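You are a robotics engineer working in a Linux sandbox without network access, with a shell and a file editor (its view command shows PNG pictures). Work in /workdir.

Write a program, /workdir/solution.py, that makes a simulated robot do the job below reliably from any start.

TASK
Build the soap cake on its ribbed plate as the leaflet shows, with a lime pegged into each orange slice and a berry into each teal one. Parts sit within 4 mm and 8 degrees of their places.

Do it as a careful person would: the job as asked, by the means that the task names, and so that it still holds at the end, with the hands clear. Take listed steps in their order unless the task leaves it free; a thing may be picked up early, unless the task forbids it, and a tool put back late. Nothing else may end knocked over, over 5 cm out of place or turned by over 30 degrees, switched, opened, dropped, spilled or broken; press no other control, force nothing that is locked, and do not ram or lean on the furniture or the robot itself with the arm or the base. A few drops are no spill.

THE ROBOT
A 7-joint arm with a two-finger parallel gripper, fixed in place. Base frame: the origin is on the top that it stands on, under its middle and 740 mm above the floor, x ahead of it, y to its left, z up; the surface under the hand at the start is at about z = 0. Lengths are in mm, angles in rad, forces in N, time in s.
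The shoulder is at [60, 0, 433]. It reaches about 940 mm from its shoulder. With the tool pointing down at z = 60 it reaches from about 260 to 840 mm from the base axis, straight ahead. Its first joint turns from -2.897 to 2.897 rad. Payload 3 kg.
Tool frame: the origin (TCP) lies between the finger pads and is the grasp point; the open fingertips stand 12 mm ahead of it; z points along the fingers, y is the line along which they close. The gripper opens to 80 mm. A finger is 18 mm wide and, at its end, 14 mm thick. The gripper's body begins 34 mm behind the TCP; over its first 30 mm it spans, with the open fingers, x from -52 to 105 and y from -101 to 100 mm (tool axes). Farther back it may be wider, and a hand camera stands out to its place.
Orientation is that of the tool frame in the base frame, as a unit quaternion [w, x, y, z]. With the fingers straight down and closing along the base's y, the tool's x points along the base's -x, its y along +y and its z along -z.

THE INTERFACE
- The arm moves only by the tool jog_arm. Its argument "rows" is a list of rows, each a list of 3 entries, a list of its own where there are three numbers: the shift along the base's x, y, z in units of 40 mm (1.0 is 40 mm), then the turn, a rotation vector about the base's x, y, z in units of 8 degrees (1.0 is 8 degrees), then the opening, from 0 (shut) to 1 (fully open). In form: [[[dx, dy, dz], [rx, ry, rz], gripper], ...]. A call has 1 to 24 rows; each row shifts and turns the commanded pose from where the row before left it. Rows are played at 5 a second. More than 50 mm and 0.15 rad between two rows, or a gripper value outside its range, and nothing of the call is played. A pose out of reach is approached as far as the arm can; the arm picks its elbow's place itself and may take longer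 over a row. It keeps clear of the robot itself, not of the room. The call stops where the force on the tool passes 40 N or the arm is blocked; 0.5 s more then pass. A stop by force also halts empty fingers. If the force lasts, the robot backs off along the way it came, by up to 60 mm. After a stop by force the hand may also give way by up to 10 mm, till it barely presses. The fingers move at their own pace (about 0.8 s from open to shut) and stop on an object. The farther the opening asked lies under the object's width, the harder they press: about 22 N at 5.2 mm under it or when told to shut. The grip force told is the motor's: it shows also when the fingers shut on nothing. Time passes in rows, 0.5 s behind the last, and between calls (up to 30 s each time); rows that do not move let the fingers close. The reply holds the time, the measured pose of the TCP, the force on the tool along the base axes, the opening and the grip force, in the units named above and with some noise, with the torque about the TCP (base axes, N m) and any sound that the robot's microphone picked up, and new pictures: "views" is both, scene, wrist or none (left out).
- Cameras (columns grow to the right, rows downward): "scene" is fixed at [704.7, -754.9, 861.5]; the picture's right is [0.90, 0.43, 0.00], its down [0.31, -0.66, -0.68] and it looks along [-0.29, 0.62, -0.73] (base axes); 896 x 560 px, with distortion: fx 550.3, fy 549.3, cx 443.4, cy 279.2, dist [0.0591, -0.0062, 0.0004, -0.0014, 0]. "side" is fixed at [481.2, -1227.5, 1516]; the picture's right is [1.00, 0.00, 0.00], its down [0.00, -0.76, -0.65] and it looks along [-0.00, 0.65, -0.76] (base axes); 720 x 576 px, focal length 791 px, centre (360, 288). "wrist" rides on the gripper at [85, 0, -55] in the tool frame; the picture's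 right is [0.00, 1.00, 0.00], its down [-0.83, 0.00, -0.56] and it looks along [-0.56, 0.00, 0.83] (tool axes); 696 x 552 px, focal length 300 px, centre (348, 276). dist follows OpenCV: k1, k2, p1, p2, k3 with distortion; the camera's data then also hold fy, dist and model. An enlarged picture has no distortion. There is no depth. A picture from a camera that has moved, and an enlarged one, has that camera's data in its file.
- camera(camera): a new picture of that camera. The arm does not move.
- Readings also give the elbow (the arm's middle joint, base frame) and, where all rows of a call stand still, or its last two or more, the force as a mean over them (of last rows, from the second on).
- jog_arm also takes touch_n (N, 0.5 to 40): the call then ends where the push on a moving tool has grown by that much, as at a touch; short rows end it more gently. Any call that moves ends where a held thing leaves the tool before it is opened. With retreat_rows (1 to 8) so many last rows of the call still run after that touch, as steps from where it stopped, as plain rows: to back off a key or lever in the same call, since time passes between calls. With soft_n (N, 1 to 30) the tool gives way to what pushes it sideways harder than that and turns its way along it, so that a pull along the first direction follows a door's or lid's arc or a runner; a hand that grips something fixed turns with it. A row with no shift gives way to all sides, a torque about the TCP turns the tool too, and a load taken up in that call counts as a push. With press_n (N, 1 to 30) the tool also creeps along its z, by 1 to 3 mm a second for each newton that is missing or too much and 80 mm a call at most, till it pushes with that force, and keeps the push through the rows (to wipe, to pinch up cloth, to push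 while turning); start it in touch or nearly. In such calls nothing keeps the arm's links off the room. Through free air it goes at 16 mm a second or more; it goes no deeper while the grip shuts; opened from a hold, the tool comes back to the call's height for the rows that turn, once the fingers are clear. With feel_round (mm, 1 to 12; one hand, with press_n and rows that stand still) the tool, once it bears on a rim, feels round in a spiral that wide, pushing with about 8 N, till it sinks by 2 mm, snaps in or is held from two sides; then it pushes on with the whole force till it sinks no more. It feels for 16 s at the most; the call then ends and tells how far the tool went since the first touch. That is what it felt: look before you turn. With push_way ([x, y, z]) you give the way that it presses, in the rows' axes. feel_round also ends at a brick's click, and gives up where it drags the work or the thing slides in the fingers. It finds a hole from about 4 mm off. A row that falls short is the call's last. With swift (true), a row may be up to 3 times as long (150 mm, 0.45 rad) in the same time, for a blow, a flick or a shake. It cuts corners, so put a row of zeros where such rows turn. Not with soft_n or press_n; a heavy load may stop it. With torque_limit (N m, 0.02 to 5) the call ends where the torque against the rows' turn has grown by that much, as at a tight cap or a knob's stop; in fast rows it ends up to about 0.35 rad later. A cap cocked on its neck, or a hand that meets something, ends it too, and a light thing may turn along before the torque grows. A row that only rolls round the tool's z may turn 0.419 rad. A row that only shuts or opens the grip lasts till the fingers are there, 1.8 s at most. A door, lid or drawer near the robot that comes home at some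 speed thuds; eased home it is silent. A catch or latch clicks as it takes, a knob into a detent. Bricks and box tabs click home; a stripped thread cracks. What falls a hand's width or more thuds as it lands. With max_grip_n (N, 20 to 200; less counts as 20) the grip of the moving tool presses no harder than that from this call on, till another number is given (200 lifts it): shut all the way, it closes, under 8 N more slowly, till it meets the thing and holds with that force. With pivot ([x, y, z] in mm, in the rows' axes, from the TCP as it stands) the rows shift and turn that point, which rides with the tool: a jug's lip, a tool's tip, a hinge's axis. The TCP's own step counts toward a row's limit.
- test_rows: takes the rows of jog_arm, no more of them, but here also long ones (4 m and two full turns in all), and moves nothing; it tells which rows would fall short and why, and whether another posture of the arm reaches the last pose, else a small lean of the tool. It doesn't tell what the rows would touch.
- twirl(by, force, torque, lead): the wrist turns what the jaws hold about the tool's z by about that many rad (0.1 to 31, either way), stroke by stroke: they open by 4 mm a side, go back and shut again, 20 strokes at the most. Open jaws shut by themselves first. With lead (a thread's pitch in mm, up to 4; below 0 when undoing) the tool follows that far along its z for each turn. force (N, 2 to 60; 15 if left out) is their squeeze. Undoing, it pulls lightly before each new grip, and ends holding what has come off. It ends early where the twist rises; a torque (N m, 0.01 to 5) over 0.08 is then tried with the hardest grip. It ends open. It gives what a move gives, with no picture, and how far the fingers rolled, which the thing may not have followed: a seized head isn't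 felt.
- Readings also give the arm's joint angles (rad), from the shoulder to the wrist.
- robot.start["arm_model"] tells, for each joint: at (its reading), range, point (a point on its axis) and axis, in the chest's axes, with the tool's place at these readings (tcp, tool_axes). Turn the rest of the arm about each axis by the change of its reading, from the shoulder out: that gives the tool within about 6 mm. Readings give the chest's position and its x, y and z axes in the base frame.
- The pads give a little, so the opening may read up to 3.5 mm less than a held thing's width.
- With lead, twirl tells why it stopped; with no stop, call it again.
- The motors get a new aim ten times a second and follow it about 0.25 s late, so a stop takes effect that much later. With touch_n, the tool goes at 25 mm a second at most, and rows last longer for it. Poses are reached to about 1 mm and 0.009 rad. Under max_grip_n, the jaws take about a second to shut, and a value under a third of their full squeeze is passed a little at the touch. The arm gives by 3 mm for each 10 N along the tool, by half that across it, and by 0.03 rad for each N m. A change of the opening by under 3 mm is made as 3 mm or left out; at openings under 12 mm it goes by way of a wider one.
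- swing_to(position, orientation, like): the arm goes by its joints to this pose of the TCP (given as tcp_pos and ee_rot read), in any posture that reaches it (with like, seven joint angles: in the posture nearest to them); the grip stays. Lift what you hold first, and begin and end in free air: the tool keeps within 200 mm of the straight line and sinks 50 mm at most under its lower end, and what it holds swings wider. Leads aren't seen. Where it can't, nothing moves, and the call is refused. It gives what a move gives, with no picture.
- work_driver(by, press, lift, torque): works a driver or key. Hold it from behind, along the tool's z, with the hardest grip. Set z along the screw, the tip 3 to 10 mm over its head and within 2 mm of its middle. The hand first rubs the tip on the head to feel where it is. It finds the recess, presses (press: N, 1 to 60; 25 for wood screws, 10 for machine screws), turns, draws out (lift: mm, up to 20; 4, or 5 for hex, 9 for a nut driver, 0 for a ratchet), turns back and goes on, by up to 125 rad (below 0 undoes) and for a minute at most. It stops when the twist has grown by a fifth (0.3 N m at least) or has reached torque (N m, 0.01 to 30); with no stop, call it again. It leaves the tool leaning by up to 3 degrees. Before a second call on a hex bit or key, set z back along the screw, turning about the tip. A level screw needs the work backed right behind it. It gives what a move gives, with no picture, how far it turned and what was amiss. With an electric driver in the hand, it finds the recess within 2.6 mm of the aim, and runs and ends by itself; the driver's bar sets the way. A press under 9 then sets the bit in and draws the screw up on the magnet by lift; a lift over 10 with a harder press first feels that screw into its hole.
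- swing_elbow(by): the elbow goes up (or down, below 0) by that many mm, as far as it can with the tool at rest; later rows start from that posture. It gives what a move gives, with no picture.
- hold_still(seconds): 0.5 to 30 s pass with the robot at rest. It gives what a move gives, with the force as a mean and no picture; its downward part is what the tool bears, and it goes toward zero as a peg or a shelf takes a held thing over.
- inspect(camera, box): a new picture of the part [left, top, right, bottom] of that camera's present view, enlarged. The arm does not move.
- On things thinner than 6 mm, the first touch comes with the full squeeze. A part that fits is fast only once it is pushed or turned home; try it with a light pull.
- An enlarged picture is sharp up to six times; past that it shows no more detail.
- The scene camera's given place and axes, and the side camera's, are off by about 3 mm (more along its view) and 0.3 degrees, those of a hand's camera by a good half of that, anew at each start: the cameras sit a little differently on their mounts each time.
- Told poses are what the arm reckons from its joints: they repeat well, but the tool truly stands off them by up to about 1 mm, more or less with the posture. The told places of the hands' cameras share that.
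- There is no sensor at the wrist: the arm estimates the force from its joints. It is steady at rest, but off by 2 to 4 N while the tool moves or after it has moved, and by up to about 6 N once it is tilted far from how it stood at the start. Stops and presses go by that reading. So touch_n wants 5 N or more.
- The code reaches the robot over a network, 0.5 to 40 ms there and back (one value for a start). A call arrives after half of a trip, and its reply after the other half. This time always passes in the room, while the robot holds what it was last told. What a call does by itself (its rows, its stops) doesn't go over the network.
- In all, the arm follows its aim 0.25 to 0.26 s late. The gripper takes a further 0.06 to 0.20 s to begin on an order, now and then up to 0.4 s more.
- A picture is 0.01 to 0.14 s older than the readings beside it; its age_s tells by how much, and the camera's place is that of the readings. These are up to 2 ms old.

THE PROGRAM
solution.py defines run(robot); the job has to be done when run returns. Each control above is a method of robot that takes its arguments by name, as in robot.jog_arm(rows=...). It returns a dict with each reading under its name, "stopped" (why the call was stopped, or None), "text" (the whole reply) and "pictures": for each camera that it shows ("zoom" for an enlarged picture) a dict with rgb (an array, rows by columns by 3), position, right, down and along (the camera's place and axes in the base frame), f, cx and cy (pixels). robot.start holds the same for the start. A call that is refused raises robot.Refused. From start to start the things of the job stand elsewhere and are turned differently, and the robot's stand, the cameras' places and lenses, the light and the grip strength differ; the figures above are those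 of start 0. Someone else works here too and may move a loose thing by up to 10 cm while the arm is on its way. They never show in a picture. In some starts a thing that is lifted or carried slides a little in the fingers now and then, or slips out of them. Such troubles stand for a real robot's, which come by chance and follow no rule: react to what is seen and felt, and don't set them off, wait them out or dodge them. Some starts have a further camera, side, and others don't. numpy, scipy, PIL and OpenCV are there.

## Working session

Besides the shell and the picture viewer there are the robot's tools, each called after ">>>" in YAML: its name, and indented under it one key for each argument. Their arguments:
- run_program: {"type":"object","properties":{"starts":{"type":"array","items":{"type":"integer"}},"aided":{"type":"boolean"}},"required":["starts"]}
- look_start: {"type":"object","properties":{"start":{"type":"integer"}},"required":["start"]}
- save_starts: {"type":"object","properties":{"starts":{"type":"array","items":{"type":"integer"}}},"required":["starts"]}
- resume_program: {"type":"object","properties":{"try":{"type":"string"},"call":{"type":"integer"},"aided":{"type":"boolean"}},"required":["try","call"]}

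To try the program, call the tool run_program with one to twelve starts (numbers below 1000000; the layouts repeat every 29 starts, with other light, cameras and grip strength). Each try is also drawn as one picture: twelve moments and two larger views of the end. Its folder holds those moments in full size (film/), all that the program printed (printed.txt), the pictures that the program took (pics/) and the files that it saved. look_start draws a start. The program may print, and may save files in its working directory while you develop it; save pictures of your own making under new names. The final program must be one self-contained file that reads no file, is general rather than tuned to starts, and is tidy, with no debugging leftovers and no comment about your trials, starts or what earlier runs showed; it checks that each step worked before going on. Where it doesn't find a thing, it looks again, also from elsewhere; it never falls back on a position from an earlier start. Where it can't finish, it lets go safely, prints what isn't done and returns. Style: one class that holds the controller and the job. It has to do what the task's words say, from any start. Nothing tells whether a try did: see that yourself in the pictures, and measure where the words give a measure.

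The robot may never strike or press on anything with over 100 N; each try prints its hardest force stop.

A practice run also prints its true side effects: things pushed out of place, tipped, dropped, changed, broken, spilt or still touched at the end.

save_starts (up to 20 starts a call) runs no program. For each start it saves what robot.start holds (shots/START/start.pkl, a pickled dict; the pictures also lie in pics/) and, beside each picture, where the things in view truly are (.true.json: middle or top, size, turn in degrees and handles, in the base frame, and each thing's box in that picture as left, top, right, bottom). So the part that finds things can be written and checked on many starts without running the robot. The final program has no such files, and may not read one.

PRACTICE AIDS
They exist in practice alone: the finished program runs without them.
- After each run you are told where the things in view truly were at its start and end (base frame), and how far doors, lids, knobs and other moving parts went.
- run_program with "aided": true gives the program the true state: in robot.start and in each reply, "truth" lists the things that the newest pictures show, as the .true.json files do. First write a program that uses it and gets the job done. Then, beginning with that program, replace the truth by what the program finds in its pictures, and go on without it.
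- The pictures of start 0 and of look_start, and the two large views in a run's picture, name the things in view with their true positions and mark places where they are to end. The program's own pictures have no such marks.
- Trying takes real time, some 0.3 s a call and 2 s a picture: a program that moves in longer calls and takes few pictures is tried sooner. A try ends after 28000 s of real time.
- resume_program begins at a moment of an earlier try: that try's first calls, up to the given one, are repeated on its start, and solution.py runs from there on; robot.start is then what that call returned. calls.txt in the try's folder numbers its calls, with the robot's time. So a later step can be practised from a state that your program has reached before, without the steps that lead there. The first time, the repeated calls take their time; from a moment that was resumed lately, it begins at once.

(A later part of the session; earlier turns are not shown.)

```bash
cd /workdir; python tmp/lg.py 044 | cut -c1-220 | head -100
```

```text
== 044_start205
   176 rec lime [ 203.7 -184.8 12. ] t14 h0 sup 0.00 n3 #12
   176 survey 17 plate [465.7 86.2] corr [-1.4 2.2 3.5] gains [1. 1. 1.1]
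   176 SEARCH [508. 45. 0.] {'lime': 1}
   235 rec lime [ 465.8 -133. 25.3] t0 h35 sup 0.86 n3 #19
 704 PICK lime [ 444.9 -151.6 16.6] t95 h147 cost 2.9 w32/40 [ 446. -154. 24.] lean 1 cam 0 sl 1 -> [631. 220. 18.] t94 l3 17s #92 call 478
   777 rec lime [631.2 236.2 17.2] t92 h-99 sup 1.00 n3 #96
 777 PICK lime [631.2 236.2 17.2] t92 h-99 cost 6.3 w46/72 [631. 243. 24.] lean 17 cam -17 sl -0 -> [425. 127. 52.] t5 l70 1s #97 call 514
   802 stopped jog_arm stopped in row 1: the held thing left the tool; the commanded pose is now the measured one [-0.5, 1.5, 6.1]
   810 SEARCH [630. 243. 101.] {'lime': 1}
   843 rec lime [634.5 233. 17. ] t92 h-143 sup 0.99 n3 #99
   843 ### Setback: the lime part slipped out of the fingers.
 965 PICK berry [ 209. -104.2 25.5] t0 h5 cost 1.3 w20/46 [ 211. -106. 40.] lean 15 cam 15 sl 0 -> [ 326. -309. 9.] t0 l15 14s #118 call 640
   989 test_rows would fall short: row 1, 2 (row 1: the arm would meet the robot's body; short by 9.0 mm and 0.0 rad; another posture of the arm reaches the last pose)
   989 ### Setback: the arm cannot go straight down here.
 989 PICK berry [ 208.8 -104.2 25.6] t0 h6 cost 3.3 w20/30 [ 206. -105. 37.] lean 22 cam 22 sl 0 way [17. 8.] -> [631. 236. 9.] t0 l22 15s #120 call 6
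   1028 REFUSED swing_to it found no way there; nothing moved [-0.53, 0.58, 0.47, 2.71, 2.1, -0.5, -2.56] [-0.54, 0.19, 0.24, 2.55, 1.05, 0.22, -2.56]
   1070 rec berry [630.6 235.9 25.3] t0 h-4 sup 0.98 n3 #124
 1343 PICK cream [ 250.6 -199.5 23.2] t122 h49 cost 7.2 w32/38 [ 247. -204. 26.] lean 62 cam 62 sl -0 -> [466. 87. 70.] t0 l60 1s #179 call 868
   1388 fit confirm cream #184 d [ 0.1 -0.1 0.5] r [-0.7 0.1 0.4] sup 0.53
   1404 ### The cake is complete.
== 044_start206
 208 PICK orange [789.6 369.4 27.4] t14 h12 cost 3.8 w54/80 [800. 368. 42.] lean 27 cam 27 sl 2 -> [505. 126. 25.] t0 l41 1s #24 call 163
   253 descend [514. 127. 60.] lean 44 cam 44 sl 1 to -0.7 short 3.0 err [ 0.3 -0. ] 0.3deg F [ 0. -0.1 1.6] STOP
   258 descend [514. 129. 60.] lean 45 cam 45 sl 1 to -0.7 short 3.5 err [-0.2 -0.1] 0.1deg F [-0.2 0.4 1.1] STOP
       (x8 more)
 353 PICK orange [602.6 182.1 29.1] t0 h135 cost 0.3 w53/67 [603. 182. 37.] lean 0 cam 0 sl 0 -> [505. 47. 25.] t0 l0 1s #43 call 267
   370 stopped jog_arm stopped in row 7: the held thing left the tool; the commanded pose is now the measured one [0.9, 1.9, -1.0]
   377 SEARCH [604. 183. 113.] {'orange': 1}
   408 rec orange [602.8 183.3 29.5] t0 h137 sup 0.80 n3 #45
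   408 ### Setback: the orange part slipped out of the fingers.
 429 PICK orange [602.8 183.3 29.5] t0 h137 cost 0.3 w53/67 [603. 183. 37.] lean 0 cam 0 sl -0 -> [505. 47. 25.] t0 l0 1s #49 call 314
   465 descend [505. 48. 54.] lean 0 cam 0 sl -0 to -0.7 short 2.8 err [ 0.5 -0.2] 0.3deg F [-0.2 -2.1 -1.8] STOP
   470 descend [506. 48. 53.] lean 1 cam 1 sl -0 to -0.7 short 2.8 err [ 0. -0.9] 0.3deg F [-1. 0.6 -0.5] STOP
 632 PICK teal [709.6 85.2 28.9] t0 h133 cost 0.6 w54/80 [706. 96. 37.] lean 0 cam -0 sl 0 -> [621. 332. 9.] t0 l0 37s #75 call 441
   716 rec teal [621.5 332.1 29.3] t0 h180 sup 0.91 n3 #79
 776 PICK core [769.7 232. 38. ] t0 h-1 cost 0.0 w54/80 [770. 232. 64.] lean 0 cam -0 sl -0 -> [466. 87. 25.] t0 l0 0s #93 call 514
   805 fit check_load core #96 d [0.6 0. 4.1] r [-0.1 0.9 0.1] sup 0.93
   805 ### Setback: the core part slid in the fingers.
 922 PICK lime [ 474.8 -167.3 25.5] t0 h-7 cost 3.0 w13/21 [ 476. -161. 44.] lean 35 cam 35 sl -0 -> [508. 45. 52.] t0 l35 3s #120 call 609
   955 hole measure_holes #124 None
 1022 PICK berry [236.9 117.5 8.4] t89 h-76 cost 3.9 w20/46 [243. 111. 16.] lean 37 cam 37 sl -0 -> [465. 28. 53.] t0 l53 1s #141 call 675
   1053 fit check_load berry #144 d [ 0.4 -0. 0.5] r [-0. 0.6 0.1] sup 0.35
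   1060 descend [465. 19. 78.] lean 53 cam -53 sl 0 to 3.0 short 14.0 err [-0.3 -0.1] 0.2deg F [-1.3 0.8 1.5] STOP
   1062 fit check_load berry #146 d [0.2 0.1 0.4] r [-0.4 0.5 0.5] sup 0.42
   1070 fit confirm berry #147 d [ 0.5 0.3 -0. ] r [0.3 0.1 0.5] sup 0.58
 1216 PICK cream [ 224.5 -191.5 30.4] t0 h3 cost 0.5 w32/58 [ 225. -192. 34.] lean 7 cam 7 sl -0 -> [466. 86. 70.] t0 l8 1s #175 call 800
   1271 ### The cake is complete.
== 044_start207
 306 PICK teal [837.7 294. 29.2] t0 h109 cost 3.6 w53/79 [834. 293. 51.] lean 30 cam 30 sl -0 -> [501. 66. 25.] t0 l30 1s #43 call 238
   329 fit check_load teal #45 d [-1.7 -0.1 -0.5] r [-0.9 -5. -0.4] sup 0.69
 557 PICK lime [223.8 -70.1 15.9] t97 h10 cost 4.1 w31/57 [229. -63. 26.] lean 20 cam 20 sl 1 -> [ 361. -289. 18.] t94 l28 14s #85 call 400
   579 REFUSED swing_to it found no way there; nothing moved [1.77, 0.92, -1.76, 2.81, 0.2, 1.18, -0.2] [2.42, 1.26, -2.58, 2.96, 0.21, 1.57, -1.18]
   581 REFUSED swing_to it found no way there; nothing moved [2.09, 1.12, -2.15, 2.89, 0.23, 1.38, -0.72] [2.42, 1.26, -2.58, 2.96, 0.21, 1.57, -1.18]
       (x13 more)
   664 rec lime [ 360.6 -274.9 17.2] t91 h-167 sup 0.93 n3 #89
 824 PICK lime [235.9 17.5 25.4] t0 h-143 cost 1.6 w13/39 [237. 16. 44.] lean 23 cam 23 sl 0 -> [459. 164. 53.] t0 l22 1s #114 call 579
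   857 REFUSED swing_to it found no way there; nothing moved [-1.14, 0.77, 1.05, 2.76, 2.16, -0.45, -1.36] [-0.47, -0.13, 0.64, 2.67, 1.55, 0.04, -0.24]
   867 hole measure_holes #118 None
 1083 PICK cream [ 447.8 -192.9 30.6] t0 h-5 cost 0.2 w32/58 [ 448. -193. 34.] lean 0 cam 0 sl -0 -> [501. 122. 71.] t0 l0 1s #162 call 740
   1142 ### The cake is complete.
== 044_start208
   92 REFUSED swing_to it found no way there; nothing moved [1.86, 1.04, -1.45, 2.42, 0.54, 1.51, 1.81] [2.32, 1.45, -2.17, 2.73, 0.79, 1.74, 1.85]
   94 REFUSED swing_to it found no way there; nothing moved [2.09, 1.25, -1.81, 2.57, 0.67, 1.63, 1.82] [2.32, 1.45, -2.17, 2.73, 0.79, 1.74, 1.85]
       (x37 more)
   153 rec lime [274.8 60.6 40. ] t14 h0 sup 0.00 n3 #13
   153 survey 17 plate [500.8 121.6] corr [-0.9 2. 0.1] gains [1. 1. 1.1]
   153 SEARCH [541. 81. 0.] {'lime': 1}
   219 rec lime [235.5 -85.7 25.6] t0 h-154 sup 1.05 n3 #19
 447 PICK teal [703. 400.6 29. ] t0 h-142 cost 1.4 w53/79 [703. 401. 44.] lean 4 cam 4 sl 0 -> [501. 178. 25.] t0 l4 1s #49 call 356
   485 descend [501. 178. 59.] lean 4 cam 4 sl 0 to -0.7 short 1.6 err [0.1 0.1] 0.3deg F [-1.2 -0.5 -2.6] STOP
 776 PICK lime [235.5 -85.7 25.6] t0 h-154 cost 1.2 w13/39 [237. -88. 44.] lean 30 cam 30 sl 0 -> [460. 164. 53.] t0 l30 1s #105 call 572
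   801 hole measure_holes #109 None
 904 PICK berry [ 413.8 -226.3 25.8] t0 h-3 cost 0.3 w20/46 [ 414. -226. 35.] lean 7 cam 7 sl 0 -> [501. 63. 52.] t0 l8 5s #132 call 660
   935 fit check_load berry #135 d [-0.1 -0.1 -0. ] r [-0. -0.3 -0. ] sup 0.34
 945 PICK berry [234.2 3.5 25.7] t0 h-0 cost 2.9 w20/46 [236. 2. 37.] lean 23 cam 23 sl -0 way [ 71. -53.] -> [501. 181. 52.] t0 l22 5s #138 call 686
   979 fit check_load berry #141 d [-0.1 0.1 0.2] r [0. 0.2 0. ] sup 0.44
 1010 PICK cream [ 339.9 -184.6 30.9] t0 h-7 cost 0.2 w32/58 [ 340. -185. 34.] lean 0 cam -0 sl -0 -> [500. 122. 71.] t0 l0 1s #153 call 725
   1067 ### The cake is complete.
== 044_start209
 590 PICK lime [ 495.6 -128. 25.5] t0 h-180 cost 0.4 w13/27 [ 496. -127. 42.] lean 13 cam 13 sl 0 -> [505. 128. 53.] t0 l12 3s #85 call 414
   617 hole measure_holes #89 None
 629 PICK lime [ 418.5 -100.1 28.7] t0 h45 cost 0.5 w13/23 [ 419. -100. 46.] lean 3 cam 3 sl -0 -> [423. 46. 53.] t0 l2 3s #91 call 440
   660 descend [423. 46. 85.] lean 5 cam 5 sl 0 to -0.7 short 11.3 err [0.5 0.1] 0.4deg F [-0.4 0.7 2. ] STOP
 671 PICK lime [221.6 52.9 16.9] t0 h52 cost 1.4 w13/39 [223. 51. 36.] lean 22 cam 22 sl -0 -> [505. 45. 53.] t0 l22 4s #98 call 471
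   698 REFUSED swing_to it found no way there; nothing moved [-0.9, 0.75, 1.04, 2.76, 2.16, -0.44, -1.4] [-0.46, -0.12, 0.57, 2.63, 1.5, 0.09, -0.35]
   708 hole measure_holes #102 None
 720 PICK lime [206.4 -3.9 14.8] t126 h-41 cost 10.7 w31/57 [212. 1. 27.] lean 16 cam -5 sl 15 way [ 97. -22.] -> [569. 303. 18.] t94 l38 18s #104 cal
   810 rec lime [568.5 286.8 15.5] t95 h50 sup 0.88 n3 #108
 1099 PICK cream [ 422.9 -213.5 31.1] t0 h-5 cost 0.2 w32/58 [ 423. -213. 35.] lean 0 cam 0 sl -0 -> [465. 87. 71.] t0 l0 0s #163 call 728
   1156 ### The cake is complete.
== 044_start210
 154 PICK berry [ 370.6 -371.2 18.7] t90 h86 cost 1.6 w20/28 [ 371. -380. 27.] lean 0 cam 0 sl 0 -> [ 411. -215. 19.] t90 l0 5s #19 call 143
   240 rec berry [ 428.2 -215. 18.6] t91 h-158 sup 1.00 n3 #23
 420 PICK teal [ 123.9 -183.7 24.6] t11 h179 cost 3.1 w53/79 [ 121. -185. 41.] lean 19 cam 15 sl 11 -> [ 307. -350. 25.] t0 l15 3s #48 call 299
   448 REFUSED swing_to it found no way there; nothing moved [-2.4, 0.7, 1.07, 2.74, 2.16, -0.45, -1.99] [-1.58, -0.18, 0.43, 2.74, 1.26, -0.02, -1.02]
 474 PICK teal [ 438.8 -346.5 29.3] t0 h34 cost 2.4 w53/63 [ 438. -345. 46.] lean 19 cam 19 sl -0 -> [ 307. -350. 25.] t0 l19 1s #53 call 331
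   483 fit reach_for teal #54 d [0. 0. 0.] r [0. 0. 0.] sup 0.00
   483 SEARCH [ 439. -346. 9.] {'teal': 1}
   509 rec teal [ 418.5 -427.5 29.3] t0 h29 sup 0.90 n3 #55
```

```bash
cd /workdir; ls -la --time-style=full-iso runs/044_start212/pics runs/044_start212/dbg runs/044_start212/film | head -70; tail -5 runs/044_start212/swings.txt; cat tmp/dev_run.py; ls -la --time-style=full-iso runs/*_start109; tail -3 runs/*_start109/calls.txt; free -m; cat /sys/fs/cgroup/memory.max /sys/fs/cgroup/memory.events /sys/fs/cgroup/memory.peak 2>/dev/null; dmesg 2>/dev/null | tail
```

```text
runs/044_start212/dbg:
total 8
drwxr-xr-x 2 agent agent 4096 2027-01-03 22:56:06.358846302 +0000 .
drwxr-xr-x 5 agent agent 4096 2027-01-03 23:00:21.862855641 +0000 ..

runs/044_start212/film:
total 3232
drwxr-xr-x 2 agent agent   4096 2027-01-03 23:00:21.798855639 +0000 .
drwxr-xr-x 5 agent agent   4096 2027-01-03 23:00:21.862855641 +0000 ..
-rw-r--r-- 1 agent agent 285251 1970-01-01 00:00:00.000000000 +0000 00_0s.png
-rw-r--r-- 1 agent agent 270335 1970-01-01 00:00:00.000000000 +0000 01_10s.png
-rw-r--r-- 1 agent agent 273235 1970-01-01 00:00:00.000000000 +0000 02_16s.png
-rw-r--r-- 1 agent agent 272351 1970-01-01 00:00:00.000000000 +0000 03_29s.png
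-rw-r--r-- 1 agent agent 271858 1970-01-01 00:00:00.000000000 +0000 04_35s.png
-rw-r--r-- 1 agent agent 272852 1970-01-01 00:00:00.000000000 +0000 05_46s.png
-rw-r--r-- 1 agent agent 271081 1970-01-01 00:00:00.000000000 +0000 06_53s.png
-rw-r--r-- 1 agent agent 266043 1970-01-01 00:00:00.000000000 +0000 07_63s.png
-rw-r--r-- 1 agent agent 271517 1970-01-01 00:00:00.000000000 +0000 08_69s.png
-rw-r--r-- 1 agent agent 272125 1970-01-01 00:00:00.000000000 +0000 09_83s.png
-rw-r--r-- 1 agent agent 270810 1970-01-01 00:00:00.000000000 +0000 10_88s.png
-rw-r--r-- 1 agent agent 278987 1970-01-01 00:00:00.000000000 +0000 11_97s.png

runs/044_start212/pics:
total 37708
drwxr-xr-x 2 agent agent   4096 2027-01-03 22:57:37.810159280 +0000 .
drwxr-xr-x 5 agent agent   4096 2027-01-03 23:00:21.862855641 +0000 ..
-rw-r--r-- 1 agent agent    274 1970-01-01 00:00:00.000000000 +0000 000_scene.json
-rw-r--r-- 1 agent agent 710812 1970-01-01 00:00:00.000000000 +0000 000_scene.png
-rw-r--r-- 1 agent agent    195 1970-01-01 00:00:00.000000000 +0000 000_side.json
-rw-r--r-- 1 agent agent 697902 1970-01-01 00:00:00.000000000 +0000 000_side.png
-rw-r--r-- 1 agent agent    192 1970-01-01 00:00:00.000000000 +0000 000_wrist.json
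-rw-r--r-- 1 agent agent 569669 1970-01-01 00:00:00.000000000 +0000 000_wrist.png
-rw-r--r-- 1 agent agent    191 1970-01-01 00:00:00.000000000 +0000 005_wrist.json
-rw-r--r-- 1 agent agent 587978 1970-01-01 00:00:00.000000000 +0000 005_wrist.png
-rw-r--r-- 1 agent agent    191 1970-01-01 00:00:00.000000000 +0000 006_zoom.json
-rw-r--r-- 1 agent agent 555509 1970-01-01 00:00:00.000000000 +0000 006_zoom.png
-rw-r--r-- 1 agent agent    197 1970-01-01 00:00:00.000000000 +0000 011_wrist.json
-rw-r--r-- 1 agent agent 597239 1970-01-01 00:00:00.000000000 +0000 011_wrist.png
-rw-r--r-- 1 agent agent    197 1970-01-01 00:00:00.000000000 +0000 012_zoom.json
-rw-r--r-- 1 agent agent 549772 1970-01-01 00:00:00.000000000 +0000 012_zoom.png
-rw-r--r-- 1 agent agent    199 1970-01-01 00:00:00.000000000 +0000 017_wrist.json
-rw-r--r-- 1 agent agent 589652 1970-01-01 00:00:00.000000000 +0000 017_wrist.png
-rw-r--r-- 1 agent agent    199 1970-01-01 00:00:00.000000000 +0000 018_zoom.json
-rw-r--r-- 1 agent agent 548761 1970-01-01 00:00:00.000000000 +0000 018_zoom.png
-rw-r--r-- 1 agent agent    197 1970-01-01 00:00:00.000000000 +0000 024_wrist.json
-rw-r--r-- 1 agent agent 580707 1970-01-01 00:00:00.000000000 +0000 024_wrist.png
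-rw-r--r-- 1 agent agent    197 1970-01-01 00:00:00.000000000 +0000 025_zoom.json
-rw-r--r-- 1 agent agent 553531 1970-01-01 00:00:00.000000000 +0000 025_zoom.png
-rw-r--r-- 1 agent agent    197 1970-01-01 00:00:00.000000000 +0000 029_zoom.json
-rw-r--r-- 1 agent agent 550701 1970-01-01 00:00:00.000000000 +0000 029_zoom.png
-rw-r--r-- 1 agent agent    194 1970-01-01 00:00:00.000000000 +0000 034_zoom.json
-rw-r--r-- 1 agent agent 546557 1970-01-01 00:00:00.000000000 +0000 034_zoom.png
-rw-r--r-- 1 agent agent    195 1970-01-01 00:00:00.000000000 +0000 038_zoom.json
-rw-r--r-- 1 agent agent 560918 1970-01-01 00:00:00.000000000 +0000 038_zoom.png
-rw-r--r-- 1 agent agent    196 1970-01-01 00:00:00.000000000 +0000 042_zoom.json
-rw-r--r-- 1 agent agent 541401 1970-01-01 00:00:00.000000000 +0000 042_zoom.png
-rw-r--r-- 1 agent agent    197 1970-01-01 00:00:00.000000000 +0000 043_zoom.json
-rw-r--r-- 1 agent agent 524794 1970-01-01 00:00:00.000000000 +0000 043_zoom.png
-rw-r--r-- 1 agent agent    197 1970-01-01 00:00:00.000000000 +0000 044_zoom.json
-rw-r--r-- 1 agent agent 516709 1970-01-01 00:00:00.000000000 +0000 044_zoom.png
-rw-r--r-- 1 agent agent    198 1970-01-01 00:00:00.000000000 +0000 045_zoom.json
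-rw-r--r-- 1 agent agent 507694 1970-01-01 00:00:00.000000000 +0000 045_zoom.png
-rw-r--r-- 1 agent agent    197 1970-01-01 00:00:00.000000000 +0000 046_zoom.json
-rw-r--r-- 1 agent agent 511977 1970-01-01 00:00:00.000000000 +0000 046_zoom.png
-rw-r--r-- 1 agent agent    197 1970-01-01 00:00:00.000000000 +0000 047_zoom.json
-rw-r--r-- 1 agent agent 519534 1970-01-01 00:00:00.000000000 +0000 047_zoom.png
-rw-r--r-- 1 agent agent    197 1970-01-01 00:00:00.000000000 +0000 048_zoom.json
-rw-r--r-- 1 agent agent 521222 1970-01-01 00:00:00.000000000 +0000 048_zoom.png
-rw-r--r-- 1 agent agent    196 1970-01-01 00:00:00.000000000 +0000 049_zoom.json
-rw-r--r-- 1 agent agent 528202 1970-01-01 00:00:00.000000000 +0000 049_zoom.png
[1.953, -0.56, -1.522, 2.796, -1.011, 0.592, -3.367] [1.309, -0.431, -0.843, 2.855, -0.561, 0.577, -1.775] [1.309, -0.433, -0.845, 2.857, -0.569, 0.572, -1.77]
[1.309, -0.433, -0.845, 2.857, -0.569, 0.572, -1.77] [0.665, -0.302, -0.165, 2.914, -0.111, 0.561, -0.183] [0.653, -0.302, -0.148, 2.915, -0.106, 0.564, -0.183]
[0.653, -0.302, -0.148, 2.915, -0.108, 0.564, -0.185] [0.649, 0.259, -0.07, 2.123, -0.064, 0.814, -0.155] [0.67, 0.26, -0.091, 2.121, -0.054, 0.817, -0.161]
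[0.67, 0.26, -0.091, 2.121, -0.054, 0.817, -0.161] [0.645, 0.819, 0.009, 1.331, -0.019, 1.064, -0.125] [0.649, 0.819, 0.005, 1.33, -0.019, 1.065, -0.12]
[0.646, 0.822, 0.009, 1.325, -0.016, 1.07, -0.124] [0.735, 1.045, -0.006, 0.939, 0.085, 1.163, 1.483] [0.74, 1.052, -0.014, 0.927, 0.087, 1.173, 1.48]
"""dev wrapper: runs cake.CakeBuilder with a log (log.txt), overlays (dbg/) and state pickles"""
import sys,os,time,pickle,traceback,builtins,importlib.util
import numpy as np
def make(robot,opts):
    src=open('/workdir/tmp/cake.py').read(); open('cake_used.py','w').write(src)
    import types; cake=types.ModuleType('cake'); exec(compile(src,'cake_used.py','exec'),cake.__dict__); sys.modules['cake']=cake
    g=cake.__dict__; cv2=cake.cv2; R=cake.Record
    np.set_printoptions(precision=1,suppress=True,linewidth=250)
    os.makedirs('dbg',exist_ok=True); LOG=open('log.txt','w'); SW=open('swings.txt','w'); N=[0]; SET=[]; B=[]
    def log(*a):
        print(f"{B[0].reading['t']:6.0f}",*a,file=LOG,flush=True)
    def pr(*a):
        log('###',*a); SET.append(' '.join(map(str,a)))
    g['print']=pr
    def slim(v): return R(**{**vars(v),'masks':{},'outlines':{},'image':cv2.imencode('.jpg',v.image,[1,97,cv2.IMWRITE_JPEG_SAMPLING_FACTOR,cv2.IMWRITE_JPEG_SAMPLING_FACTOR_444])[1]})
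    def save(tag,**d):
        N[0]+=1; pickle.dump(d,open(f'dbg/{N[0]:03d}_{tag}.pkl','wb')); return f'#{N[0]}'
    def desc(T): return f"{T[:3,3].round()} lean {180-np.degrees(cake.tilt(T)):.0f} cam {np.degrees(np.arcsin(np.clip(T[2,0],-1,1))):.0f} sl {np.degrees(np.arcsin(T[2,1])):.0f}"
    def pdesc(k,T): return f"{k} {cake.middle(k,T)} t{np.degrees(cake.tilt(T)):.0f} h{np.degrees(np.arctan2(T[1,0],T[0,0])):.0f}"
    of,oh,orec=cake.fit,cake.locate_hole,cake.recognise; inner=[0]
    def fit(views,kind,pose,info,slack=6.0):
        r=of(views,kind,pose,info,slack)
        if not inner[0]:
            who=sys._getframe(1).f_code.co_name; who=sys._getframe(2).f_code.co_name if who in('fit_closely','<genexpr>','<listcomp>') else who
            A=views[0].tool[:3,:3] if who=='check_load' else np.eye(3)
            log('  fit',who,kind,save(who,views=[slim(v) for v in views],kind=kind,before=pose,after=r[0],info=info,slack=slack),'d',A.T@(cake.middle(kind,r[0])-cake.middle(kind,pose)),'r',A.T@np.degrees(cake.turn_between(pose,r[0])),f'sup {r[1]:.2f}')
        return r
    def rec(views,kind,place):
        inner[0]+=1
        try: r=orec(views,kind,place)
        finally: inner[0]-=1
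        log('  rec',pdesc(kind,r[0]),f'sup {r[1]:.2f} n{len(views)}',save('rec',views=[slim(v) for v in views],kind=kind,place=place,before=r[0],after=r[0])); return r
    def hole(views,place,doubt):
        r=oh(views,place,doubt); log('  hole',sys._getframe(1).f_code.co_name,save('hole',views=[slim(v) for v in views],place=place,found=r),None if r is None else r-place); return r
    ohand=cake.fit_in_hand
    def hand(view,kind,pose):
        inner[0]+=1
        try: r=ohand(view,kind,pose); sup=of([view],kind,r,np.eye(6)*1e6,1.0)[1]
        finally: inner[0]-=1
        A=view.tool[:3,:3]
        log('  fit check_load',kind,save('hand',views=[slim(view)],kind=kind,before=pose,after=r),'d',A.T@(cake.middle(kind,r)-cake.middle(kind,pose)),'r',A.T@np.degrees(cake.turn_between(pose,r)),f'sup {sup:.2f}'); return r
    g['fit'],g['locate_hole'],g['recognise'],g['fit_in_hand']=fit,hole,rec,hand
    class Dev(cake.CakeBuilder):
        def state(s): return dict(plate=s.plate,mat=s.mat,leaflet=s.leaflet,furniture=R(origin=s.furniture.origin,height=cv2.imencode('.png',np.round(s.furniture.height*10).astype(np.uint16))[1],grown={}),parts=s.parts,slots=s.slots,gains=s.gains,correction=s.correction,mount=s.mount,failed=s.failed,joints=s.joints)
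        def survey(s):
            super().survey(); log('survey',len(s.parts),'plate',s.plate[:2,3],'corr',s.correction[:3,3],'gains',s.gains)
        def next_pick(s):
            tag=save('state',**s.state()); t=time.time(); part,p=super().next_pick()
            log('PICK',pdesc(part.kind,part.pose),f"cost {p.cost:.1f} w{p.width:.0f}/{p.opening:.0f}",desc(p.tool),f'way {p.way[-1,:2].round()}' if p.way[:,:2].any() else '','->',p.delivery.goal[:3,3].round(),f't{np.degrees(cake.tilt(p.delivery.goal)):.0f} l{180-np.degrees(cake.tilt(p.delivery.tool)):.0f} {time.time()-t:.0f}s',tag,'call',CALLS[0]); return part,p
        def set_grip(s,o):
            super().set_grip(o)
            if o==0: log('  closed',s.reading['width'],s.reading['gripper_force'])
        def descend(s,tool,st,*a):
            r=super().descend(tool,st,*a); log('  descend',desc(tool) if sys._getframe(1).f_code.co_name!='reach_for' else '',f'to {st[-1][0]:.1f} short {r:.1f} err',(s.tool[:2,3]-tool[:2,3]),f"{np.degrees(cake.length(cake.turn_between(tool,s.tool))):.1f}deg F",np.array(s.reading['force']),'STOP' if s.reading['stopped'] else ''); return r
        def search(s,place):
            log('SEARCH',place.round(),{k:s.missing(k) for k in cake.RECIPE if s.missing(k)}); super().search(place)
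        def inspect(s):
            log('INSPECT'); return super().inspect()
        def step(s):
            if sum('no grasp' in x for x in SET[-3:])==3 or opts.get('until') and opts['until'](s) or time.time()-T0>opts.get('limit',3600) and not s.load:
                if s.slots: log('CUT',save('state',**s.state()),len(s.empty_slots()))
                SET.append('CUT'); return True
            return super().step()
    CALLS=[0]; T0=time.time()
    class Rob:
        def __getattr__(s,n):
            a=getattr(robot,n)
            if n in('start','Refused'): return a
            def f(**k):
                CALLS[0]+=1
                try: r=a(**k)
                except robot.Refused as e: log('  REFUSED',n,str(e)[:60],B[0].joints.round(2).tolist(),np.round(k.get('like',0),2).tolist()); raise
                if n=='swing_to': print(np.round(B[0].joints,3).tolist(),np.round(k['like'],3).tolist(),np.round(r['joint angles'],3).tolist(),file=SW,flush=True)
                if r.get('stopped') and not(n=='jog_arm' and k.get('touch_n') and 'as much as was asked' in r['stopped']): log('  stopped',n,r['stopped'][:200],r.get('force'))
                if n=='test_rows' and 'would fall short' in r['text']: log('  test_rows',r['text'][:300])
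                return r
            return f
    b=Dev(Rob()); B.append(b); return b,cake,log,SET
def run(robot,**opts):
    t0=time.time(); b,cake,log,SET=make(robot,opts)
    try:
        if opts.get('prepare'): opts['prepare'](b,cake,log)
        b.build()
    except Exception:
        log(traceback.format_exc()); print(traceback.format_exc()[-400:])
    import resource; print(f"{resource.getrusage(0).ru_maxrss//1024}MB {time.time()-t0:.0f}s",len(SET)-1,'setbacks;','CUT' if 'CUT' in SET else SET[-1][:150] if SET else '')
total 1440
drwxr-xr-x   3 agent agent    4096 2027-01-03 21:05:16.846603268 +0000 .
drwxr-xr-x 213 agent agent   12288 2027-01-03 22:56:25.514847003 +0000 ..
-rw-r--r--   1 agent agent   88244 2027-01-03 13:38:09.137620791 +0000 cake_used.py
-rw-r--r--   1 agent agent    9660 1970-01-01 00:00:00.000000000 +0000 calls.txt
drwxr-xr-x   2 agent agent    4096 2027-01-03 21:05:16.818603267 +0000 dbg
-rw-r--r--   1 agent agent 1329158 1970-01-01 00:00:00.000000000 +0000 film.png
-rw-r--r--   1 agent agent   12316 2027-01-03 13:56:05.613977208 +0000 log.txt
-rw-r--r--   1 agent agent       0 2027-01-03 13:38:08.795694852 +0000 printed.txt
-rw-r--r--   1 agent agent      70 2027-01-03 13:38:08.489341430 +0000 solution.py
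474 579.1 s swing_to
475 580.1 s hold_still
476 580.1 s inspect
               total        used        free      shared  buff/cache   available
Mem:            3984         376        3312          13         534        3608
Swap:              0           0           0
```

```bash
cd /workdir; python tmp/lg.py 044 210 211 213 214 215 216 | grep -v REFUSED | cut -c1-200 | head -130
```

```text
== 044_start210
 154 PICK berry [ 370.6 -371.2 18.7] t90 h86 cost 1.6 w20/28 [ 371. -380. 27.] lean 0 cam 0 sl 0 -> [ 411. -215. 19.] t90 l0 5s #19 call 143
   240 rec berry [ 428.2 -215. 18.6] t91 h-158 sup 1.00 n3 #23
 420 PICK teal [ 123.9 -183.7 24.6] t11 h179 cost 3.1 w53/79 [ 121. -185. 41.] lean 19 cam 15 sl 11 -> [ 307. -350. 25.] t0 l15 3s #48 call 299
 474 PICK teal [ 438.8 -346.5 29.3] t0 h34 cost 2.4 w53/63 [ 438. -345. 46.] lean 19 cam 19 sl -0 -> [ 307. -350. 25.] t0 l19 1s #53 call 331
   483 fit reach_for teal #54 d [0. 0. 0.] r [0. 0. 0.] sup 0.00
   483 SEARCH [ 439. -346. 9.] {'teal': 1}
   509 rec teal [ 418.5 -427.5 29.3] t0 h29 sup 0.90 n3 #55
   509 ### Setback: the teal part does not show where it was.
 598 PICK teal [221. 85.2 28.1] t0 h154 cost 9.1 w59/80 [204. 93. 53.] lean 41 cam 41 sl 0 -> [ 228. -270. 25.] t0 l41 5s #66 call 411
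   655 rec teal [425. 64.9 29. ] t0 h-180 sup 0.85 n3 #70
 716 PICK core [468.2 -43.8 37.5] t0 h-1 cost 0.0 w54/80 [468. -44. 64.] lean 0 cam -0 sl 0 -> [ 268. -310. 25.] t0 l0 1s #84 call 484
   746 fit check_load core #87 d [-0.6 0.1 3.5] r [-0.2 -0. -0.2] sup 0.92
 780 PICK lime [ 286.5 -658. 25.3] t0 h-121 cost 0.0 w13/39 [ 287. -658. 42.] lean 0 cam -0 sl 0 -> [ 267. -368. 52.] t0 l0 2s #98 call 521
   813 fit check_load lime #101 d [ 0.2 1.5 -0. ] r [-5.8 -0.7 0. ] sup 0.63
 862 PICK lime [ 430.9 -495.3 25.6] t0 h-131 cost 0.1 w13/39 [ 431. -495. 42.] lean 0 cam 0 sl -0 -> [ 268. -251. 52.] t0 l0 1s #110 call 575
   887 fit check_load lime #113 d [ 0.4 -1.9 0.1] r [ 6.7 -0.3 0.2] sup 0.66
 901 PICK lime [ 292.4 -530.7 27.9] t0 h90 cost 0.1 w13/39 [ 292. -531. 45.] lean 0 cam -0 sl 0 -> [ 209. -310. 52.] t0 l0 1s #116 call 601
   932 descend [ 210. -310. 85.] lean 3 cam 3 sl -0 to -0.7 short 10.9 err [0.1 0.1] 0.2deg F [-0.2 0.3 0.3] STOP
 964 PICK berry [ 428.2 -215. 18.6] t91 h-158 cost 4.9 w20/34 [ 437. -215. 26.] lean 23 cam 23 sl -0 -> [ 227. -351. 52.] t0 l68 1s #132 call 644
   996 fit check_load berry #135 d [-0. -0. -0.1] r [0. 0. 0.] sup 0.44
   1008 fit confirm berry #137 d [0.2 0.5 0. ] r [-0.7 0.1 1.4] sup 0.47
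 1167 PICK cream [ 365.6 -682.1 30.8] t0 h-7 cost 0.5 w32/58 [ 365. -682. 34.] lean 7 cam 7 sl 0 -> [ 268. -310. 70.] t0 l8 1s #165 call 764
   1226 ### The cake is complete.
== 044_start211
 451 PICK teal [601.5 156.9 29.1] t0 h-70 cost 0.9 w53/79 [601. 157. 46.] lean 0 cam -0 sl -0 -> [409. 86. 25.] t0 l0 1s #58 call 330
   469 stopped jog_arm stopped in row 5: the held thing left the tool; the commanded pose is now the measured one [-2.4, 0.4, -1.1]
   476 SEARCH [602. 156. 104.] {'teal': 1}
   514 rec teal [611.7 164.8 28.8] t0 h-93 sup 0.88 n3 #60
   514 ### Setback: the teal part slipped out of the fingers.
 699 PICK lime [ 441.9 -206.6 24.9] t0 h-24 cost 7.6 w12/20 [ 434. -224. 38.] lean 63 cam 63 sl -0 -> [423. 127. 52.] t0 l62 3s #101 call 484
   725 SEARCH [ 442. -207. 9.] {'lime': 1}
   759 rec lime [ 436. -178.9 16.3] t92 h16 sup 0.93 n3 #103
   759 ### Setback: the fingers missed the lime part.
 759 PICK lime [ 436. -178.9 16.3] t92 h16 cost 7.0 w46/56 [ 433. -176. 23.] lean 9 cam -9 sl -0 -> [423. 127. 52.] t5 l78 4s #104 call 523
   792 stopped swing_to the held thing left the tool; the commanded pose is now the measured one [-3.2, -2.3, 2.2]
   800 SEARCH [421. 107. 126.] {'lime': 1}
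   842 rec lime [420.7 54.9 71.7] t100 h-90 sup 0.94 n3 #107
   842 ### Setback: the lime part slipped out of the fingers.
 863 PICK lime [420.5 55. 71.9] t102 h-88 cost 1.7 w32/58 [419. 54. 82.] lean 7 cam 5 sl -4 -> [630. 220. 18.] t94 l3 10s #117 call 582
   921 rec lime [629.6 234.6 14.8] t100 h-110 sup 0.97 n3 #121
 1010 PICK lime [ 191.3 -124.7 25.4] t0 h134 cost 7.2 w17/27 [ 198. -121. 43.] lean 45 cam 45 sl -0 -> [506. 44. 52.] t0 l45 3s #134 call 675
   1039 hole measure_holes #138 None
 1051 PICK lime [186.6 12.1 16. ] t0 h140 cost 8.8 w19/45 [193. 16. 33.] lean 48 cam 48 sl 0 -> [423. 127. 53.] t0 l48 2s #140 call 702
   1085 hole measure_holes #144 None
       (x2 more)
 1307 PICK cream [ 286. -261.2 30.7] t0 h3 cost 0.2 w32/58 [ 286. -261. 34.] lean 0 cam 0 sl 0 -> [465. 86. 70.] t0 l0 1s #188 call 869
   1369 ### The cake is complete.
== 044_start213
 406 PICK teal [714.8 432.6 29.7] t0 h-178 cost 2.7 w53/79 [715. 430. 50.] lean 23 cam 23 sl -0 -> [521. 87. 25.] t0 l22 1s #53 call 297
   436 fit check_load teal #56 d [-1.9 0.1 -0.1] r [ 0. -15. -0.9] sup 0.60
   436 ### Setback: the teal part slid in the fingers.
   441 fit check_load teal #57 d [ 1.9 -0.1 0.1] r [ 0. 15. 0.9] sup 0.77
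   441 ### Setback: the teal part slid in the fingers.
   447 fit check_load teal #58 d [-2.5 0. 0.2] r [ -0.2 -14.3 -1.1] sup 0.59
   447 ### Setback: the teal part slid in the fingers.
   452 fit check_load teal #59 d [ 2.5 0. -0.2] r [ 0. 14.2 0.9] sup 0.75
   452 ### Setback: the teal part slid in the fingers.
   487 rec teal [620.3 332.4 29.3] t0 h-45 sup 0.86 n3 #61
 739 PICK lime [302. 118.7 15.8] t0 h30 cost 0.6 w13/39 [302. 120. 32.] lean 15 cam 15 sl 0 -> [506. 46. 53.] t0 l15 1s #106 call 510
   770 hole measure_holes #110 None
 780 PICK lime [ 217.3 -158.8 24.9] t0 h114 cost 2.0 w13/39 [ 218. -158. 42.] lean 20 cam 20 sl -0 -> [424. 127. 52.] t0 l20 2s #112 call 539
       (x1 more)
   818 hole measure_holes #116 None
 969 PICK berry [188.2 -51.9 25.1] t0 h2 cost 2.6 w20/46 [192. -53. 36.] lean 37 cam 37 sl 0 way [18. -5.] -> [465. 145. 52.] t0 l38 13s #145 call 662
   989 test_rows would fall short: row 3 (row 3: the arm would meet the robot's body; short by 11.0 mm and 0.0 rad; no clear posture reaches the last pose from here; it doe
   989 ### Setback: the arm cannot go straight down here.
 989 PICK berry [188.7 -51.9 25.2] t0 h3 cost 3.0 w20/34 [191. -52. 37.] lean 23 cam -23 sl 0 -> [465. 145. 52.] t0 l23 13s #147 call 668
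 1068 PICK cream [ 265.4 -228.1 22.8] t123 h47 cost 6.2 w32/42 [ 261. -232. 28.] lean 63 cam 63 sl 0 -> [465. 87. 71.] t0 l60 1s #162 call 713
   1104 fit check_load cream #165 d [-0. 0.1 0. ] r [-0.1 0. 0.1] sup 0.41
   1104 hole measure_holes #166 None
   1115 fit confirm cream #167 d [0.1 0.2 0.3] r [-0.1 -0.5 -1. ] sup 0.36
   1132 rec cream [465.4 87.4 92.4] t9 h152 sup 0.91 n3 #168
   1132 ### Setback: the cream part does not show in its place.
   1153 fit inspect cream #177 d [ 0.3 -0.4 0.9] r [ 2.2 5. -2.3] sup 0.90
 1153 PICK cream [465.7 87. 93.2] t4 h150 cost 0.4 w32/46 [466. 87. 97.] lean 4 cam -4 sl -0 -> [465. 87. 71.] t0 l0 0s #178 call 767
   1210 ### The cake is complete.
== 044_start214
       (x3 more)
   152 rec teal [391.5 309.2 19.7] t8 h-116 sup 0.58 n3 #5
 152 PICK lime [450.6 -62.9 16.2] t96 h137 cost 2.9 w32/40 [452. -61. 23.] lean 2 cam 2 sl 1 -> [516. -78. 19.] t96 l2 2s #19 call 152
   239 rec lime [515.7 -94.2 16.1] t96 h55 sup 0.98 n3 #23
 412 PICK teal [391.5 309.2 19.7] t8 h-116 cost 0.6 w53/79 [393. 308. 28.] lean 12 cam 12 sl 1 -> [465. 30. 25.] t0 l4 2s #48 call 305
   436 fit check_load teal #50 d [-0.2 0. -0.4] r [ 0.1 -7.8 1.8] sup 0.94
 669 PICK lime [515.7 -94.2 16.1] t96 h55 cost 12.0 w46/52 [515. -92. 26.] lean 4 cam -1 sl -4 way [-5. 0.] -> [507. 126. 53.] t15 l80 1s #90 call 465
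   688 stopped jog_arm stopped in row 5: the held thing left the tool; the commanded pose is now the measured one [-0.2, 0.6, 1.3]
   695 SEARCH [511. -93. 81.] {'lime': 1}
   731 rec lime [514.4 -83.9 15.8] t100 h57 sup 1.02 n3 #92
   731 ### Setback: the lime part slipped out of the fingers.
 731 PICK lime [514.4 -83.9 15.8] t100 h57 cost 1.7 w32/46 [514. -85. 25.] lean 5 cam 1 sl 4 -> [559. 292. 18.] t94 l2 10s #93 call 504
   764 fit check_load lime #95 d [ 1.8 0.8 -1. ] r [6. 0.7 0.4] sup 0.99
   800 rec lime [573. 283.1 15.8] t98 h163 sup 1.01 n3 #97
 800 PICK lime [573. 283.1 15.8] t98 h163 cost 7.7 w46/72 [574. 282. 24.] lean 8 cam -8 sl 0 -> [507. 126. 53.] t10 l80 1s #98 call 540
   824 SEARCH [561. 294. 18.] {'lime': 1}
   850 rec lime [597.3 228.1 17. ] t91 h-157 sup 0.96 n3 #100
   850 ### Setback: the fingers missed the lime part.
 850 PICK lime [597.3 228.1 17. ] t91 h-157 cost 6.7 w46/56 [600. 225. 24.] lean 11 cam -11 sl 0 -> [507. 126. 53.] t5 l75 1s #101 call 574
   867 stopped jog_arm stopped in row 1: the held thing left the tool; the commanded pose is now the measured one [-0.2, -0.3, 1.6]
   877 SEARCH [599. 225. 102.] {'lime': 1}
   907 rec lime [605.3 244. 15.7] t99 h58 sup 1.02 n3 #103
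   907 ### Setback: the lime part slipped out of the fingers.
 907 PICK lime [605.3 244. 15.7] t99 h58 cost 7.6 w46/72 [604. 243. 24.] lean 9 cam -9 sl 0 -> [507. 126. 53.] t10 l80 1s #104 call 611
   932 fit check_load lime #106 d [-0.3 0.2 0.5] r [-0. 5. -0.1] sup 0.99
 1068 PICK lime [228. 24.7 16.5] t0 h-95 cost 6.0 w13/39 [229. 25. 33.] lean 15 cam -15 sl 0 -> [425. 128. 52.] t0 l15 3s #128 call 721
 1259 PICK berry [ 233.2 -173.4 26. ] t0 h0 cost 1.9 w20/46 [ 234. -174. 35.] lean 8 cam 8 sl -0 -> [466. 145. 52.] t0 l8 10s #161 call 844
 1327 PICK cream [ 292.5 -206.2 30.9] t0 h-1 cost 0.3 w32/58 [ 293. -206. 34.] lean 0 cam 0 sl 0 -> [467. 87. 70.] t0 l0 0s #176 call 885
   1383 ### The cake is complete.
== 044_start215
 126 PICK orange [662.6 225.5 29.6] t0 h35 cost 0.0 w53/79 [663. 226. 38.] lean 0 cam -0 sl 0 -> [620. 337. 9.] t0 l0 8s #19 call 126
   215 rec orange [619.6 336.9 29.6] t0 h125 sup 0.95 n3 #23
 215 PICK berry [403. -25.4 25.9] t0 h3 cost 0.4 w20/34 [404. -25. 38.] lean 7 cam 7 sl -0 -> [ 315. -298. 9.] t0 l7 3s #24 call 162
   273 rec berry [ 314.9 -298.2 25.4] t0 h-3 sup 0.97 n3 #28
 273 PICK lime [437.8 -49. 17.1] t94 h-160 cost 1.7 w32/42 [438. -49. 24.] lean 3 cam 2 sl -2 -> [546. 285. 18.] t94 l3 1s #29 call 199
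   328 rec lime [560.1 277.5 17. ] t94 h-160 sup 1.09 n3 #33
 847 PICK lime [ 379.6 -141.2 28.3] t0 h74 cost 0.0 w13/39 [ 380. -141. 45.] lean 0 cam -0 sl -0 -> [424. 45. 52.] t0 l0 1s #112 call 566
   878 descend [424. 45. 85.] lean 3 cam 3 sl 1 to -0.7 short 11.0 err [-0.4 -0. ] 0.5deg F [-1.6 -1.8 4.5] STOP
 1048 PICK berry [ 174.1 -157.2 19.6] t90 h-95 cost 4.9 w21/47 [ 182. -153. 27.] lean 30 cam 30 sl -0 -> [614. 231. 11.] t65 l17 58s #146 call 695
       (x7 more)
   1160 rec berry [625.8 244.7 19.1] t90 h-103 sup 0.98 n3 #150
 1160 PICK berry [625.8 244.7 19.1] t90 h-103 cost 3.3 w20/46 [633. 252. 26.] lean 30 cam -30 sl 0 -> [523. 86. 53.] t0 l60 0s #151 call 756
   1180 fit check_load berry #153 d [-0. -0.1 0.2] r [ 0. 0.3 -0. ] sup 0.42
   1190 hole measure_holes #155 None
 1352 PICK cream [ 405.4 -250.8 30.7] t0 h-2 cost 0.1 w32/58 [ 405. -251. 34.] lean 0 cam -0 sl -0 -> [464. 87. 70.] t0 l0 0s #184 call 879
   1409 ### The cake is complete.
== 044_start216
 147 PICK lime [438.4 -37. 16.6] t99 h-97 cost 3.2 w46/52 [437. -39. 23.] lean 2 cam 2 sl 0 -> [625. 153. 20.] t99 l2 3s #19 call 135
   196 fit check_load lime #21 d [-0.6 -0.2 -0.4] r [ 0.2 -4.2 0.3] sup 0.98
   224 rec lime [639.2 157.5 16.1] t98 h-141 sup 1.01 n3 #23
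 652 PICK lime [639.2 157.5 16.1] t98 h-141 cost 7.2 w46/72 [643. 158. 24.] lean 8 cam -8 sl -0 -> [506. 128. 53.] t10 l80 1s #90 call 447
   667 descend to 0.0 short 8.4 err [ 4.2 -1.6] 1.1deg F [ 0.6 -1. 2.7] STOP
```

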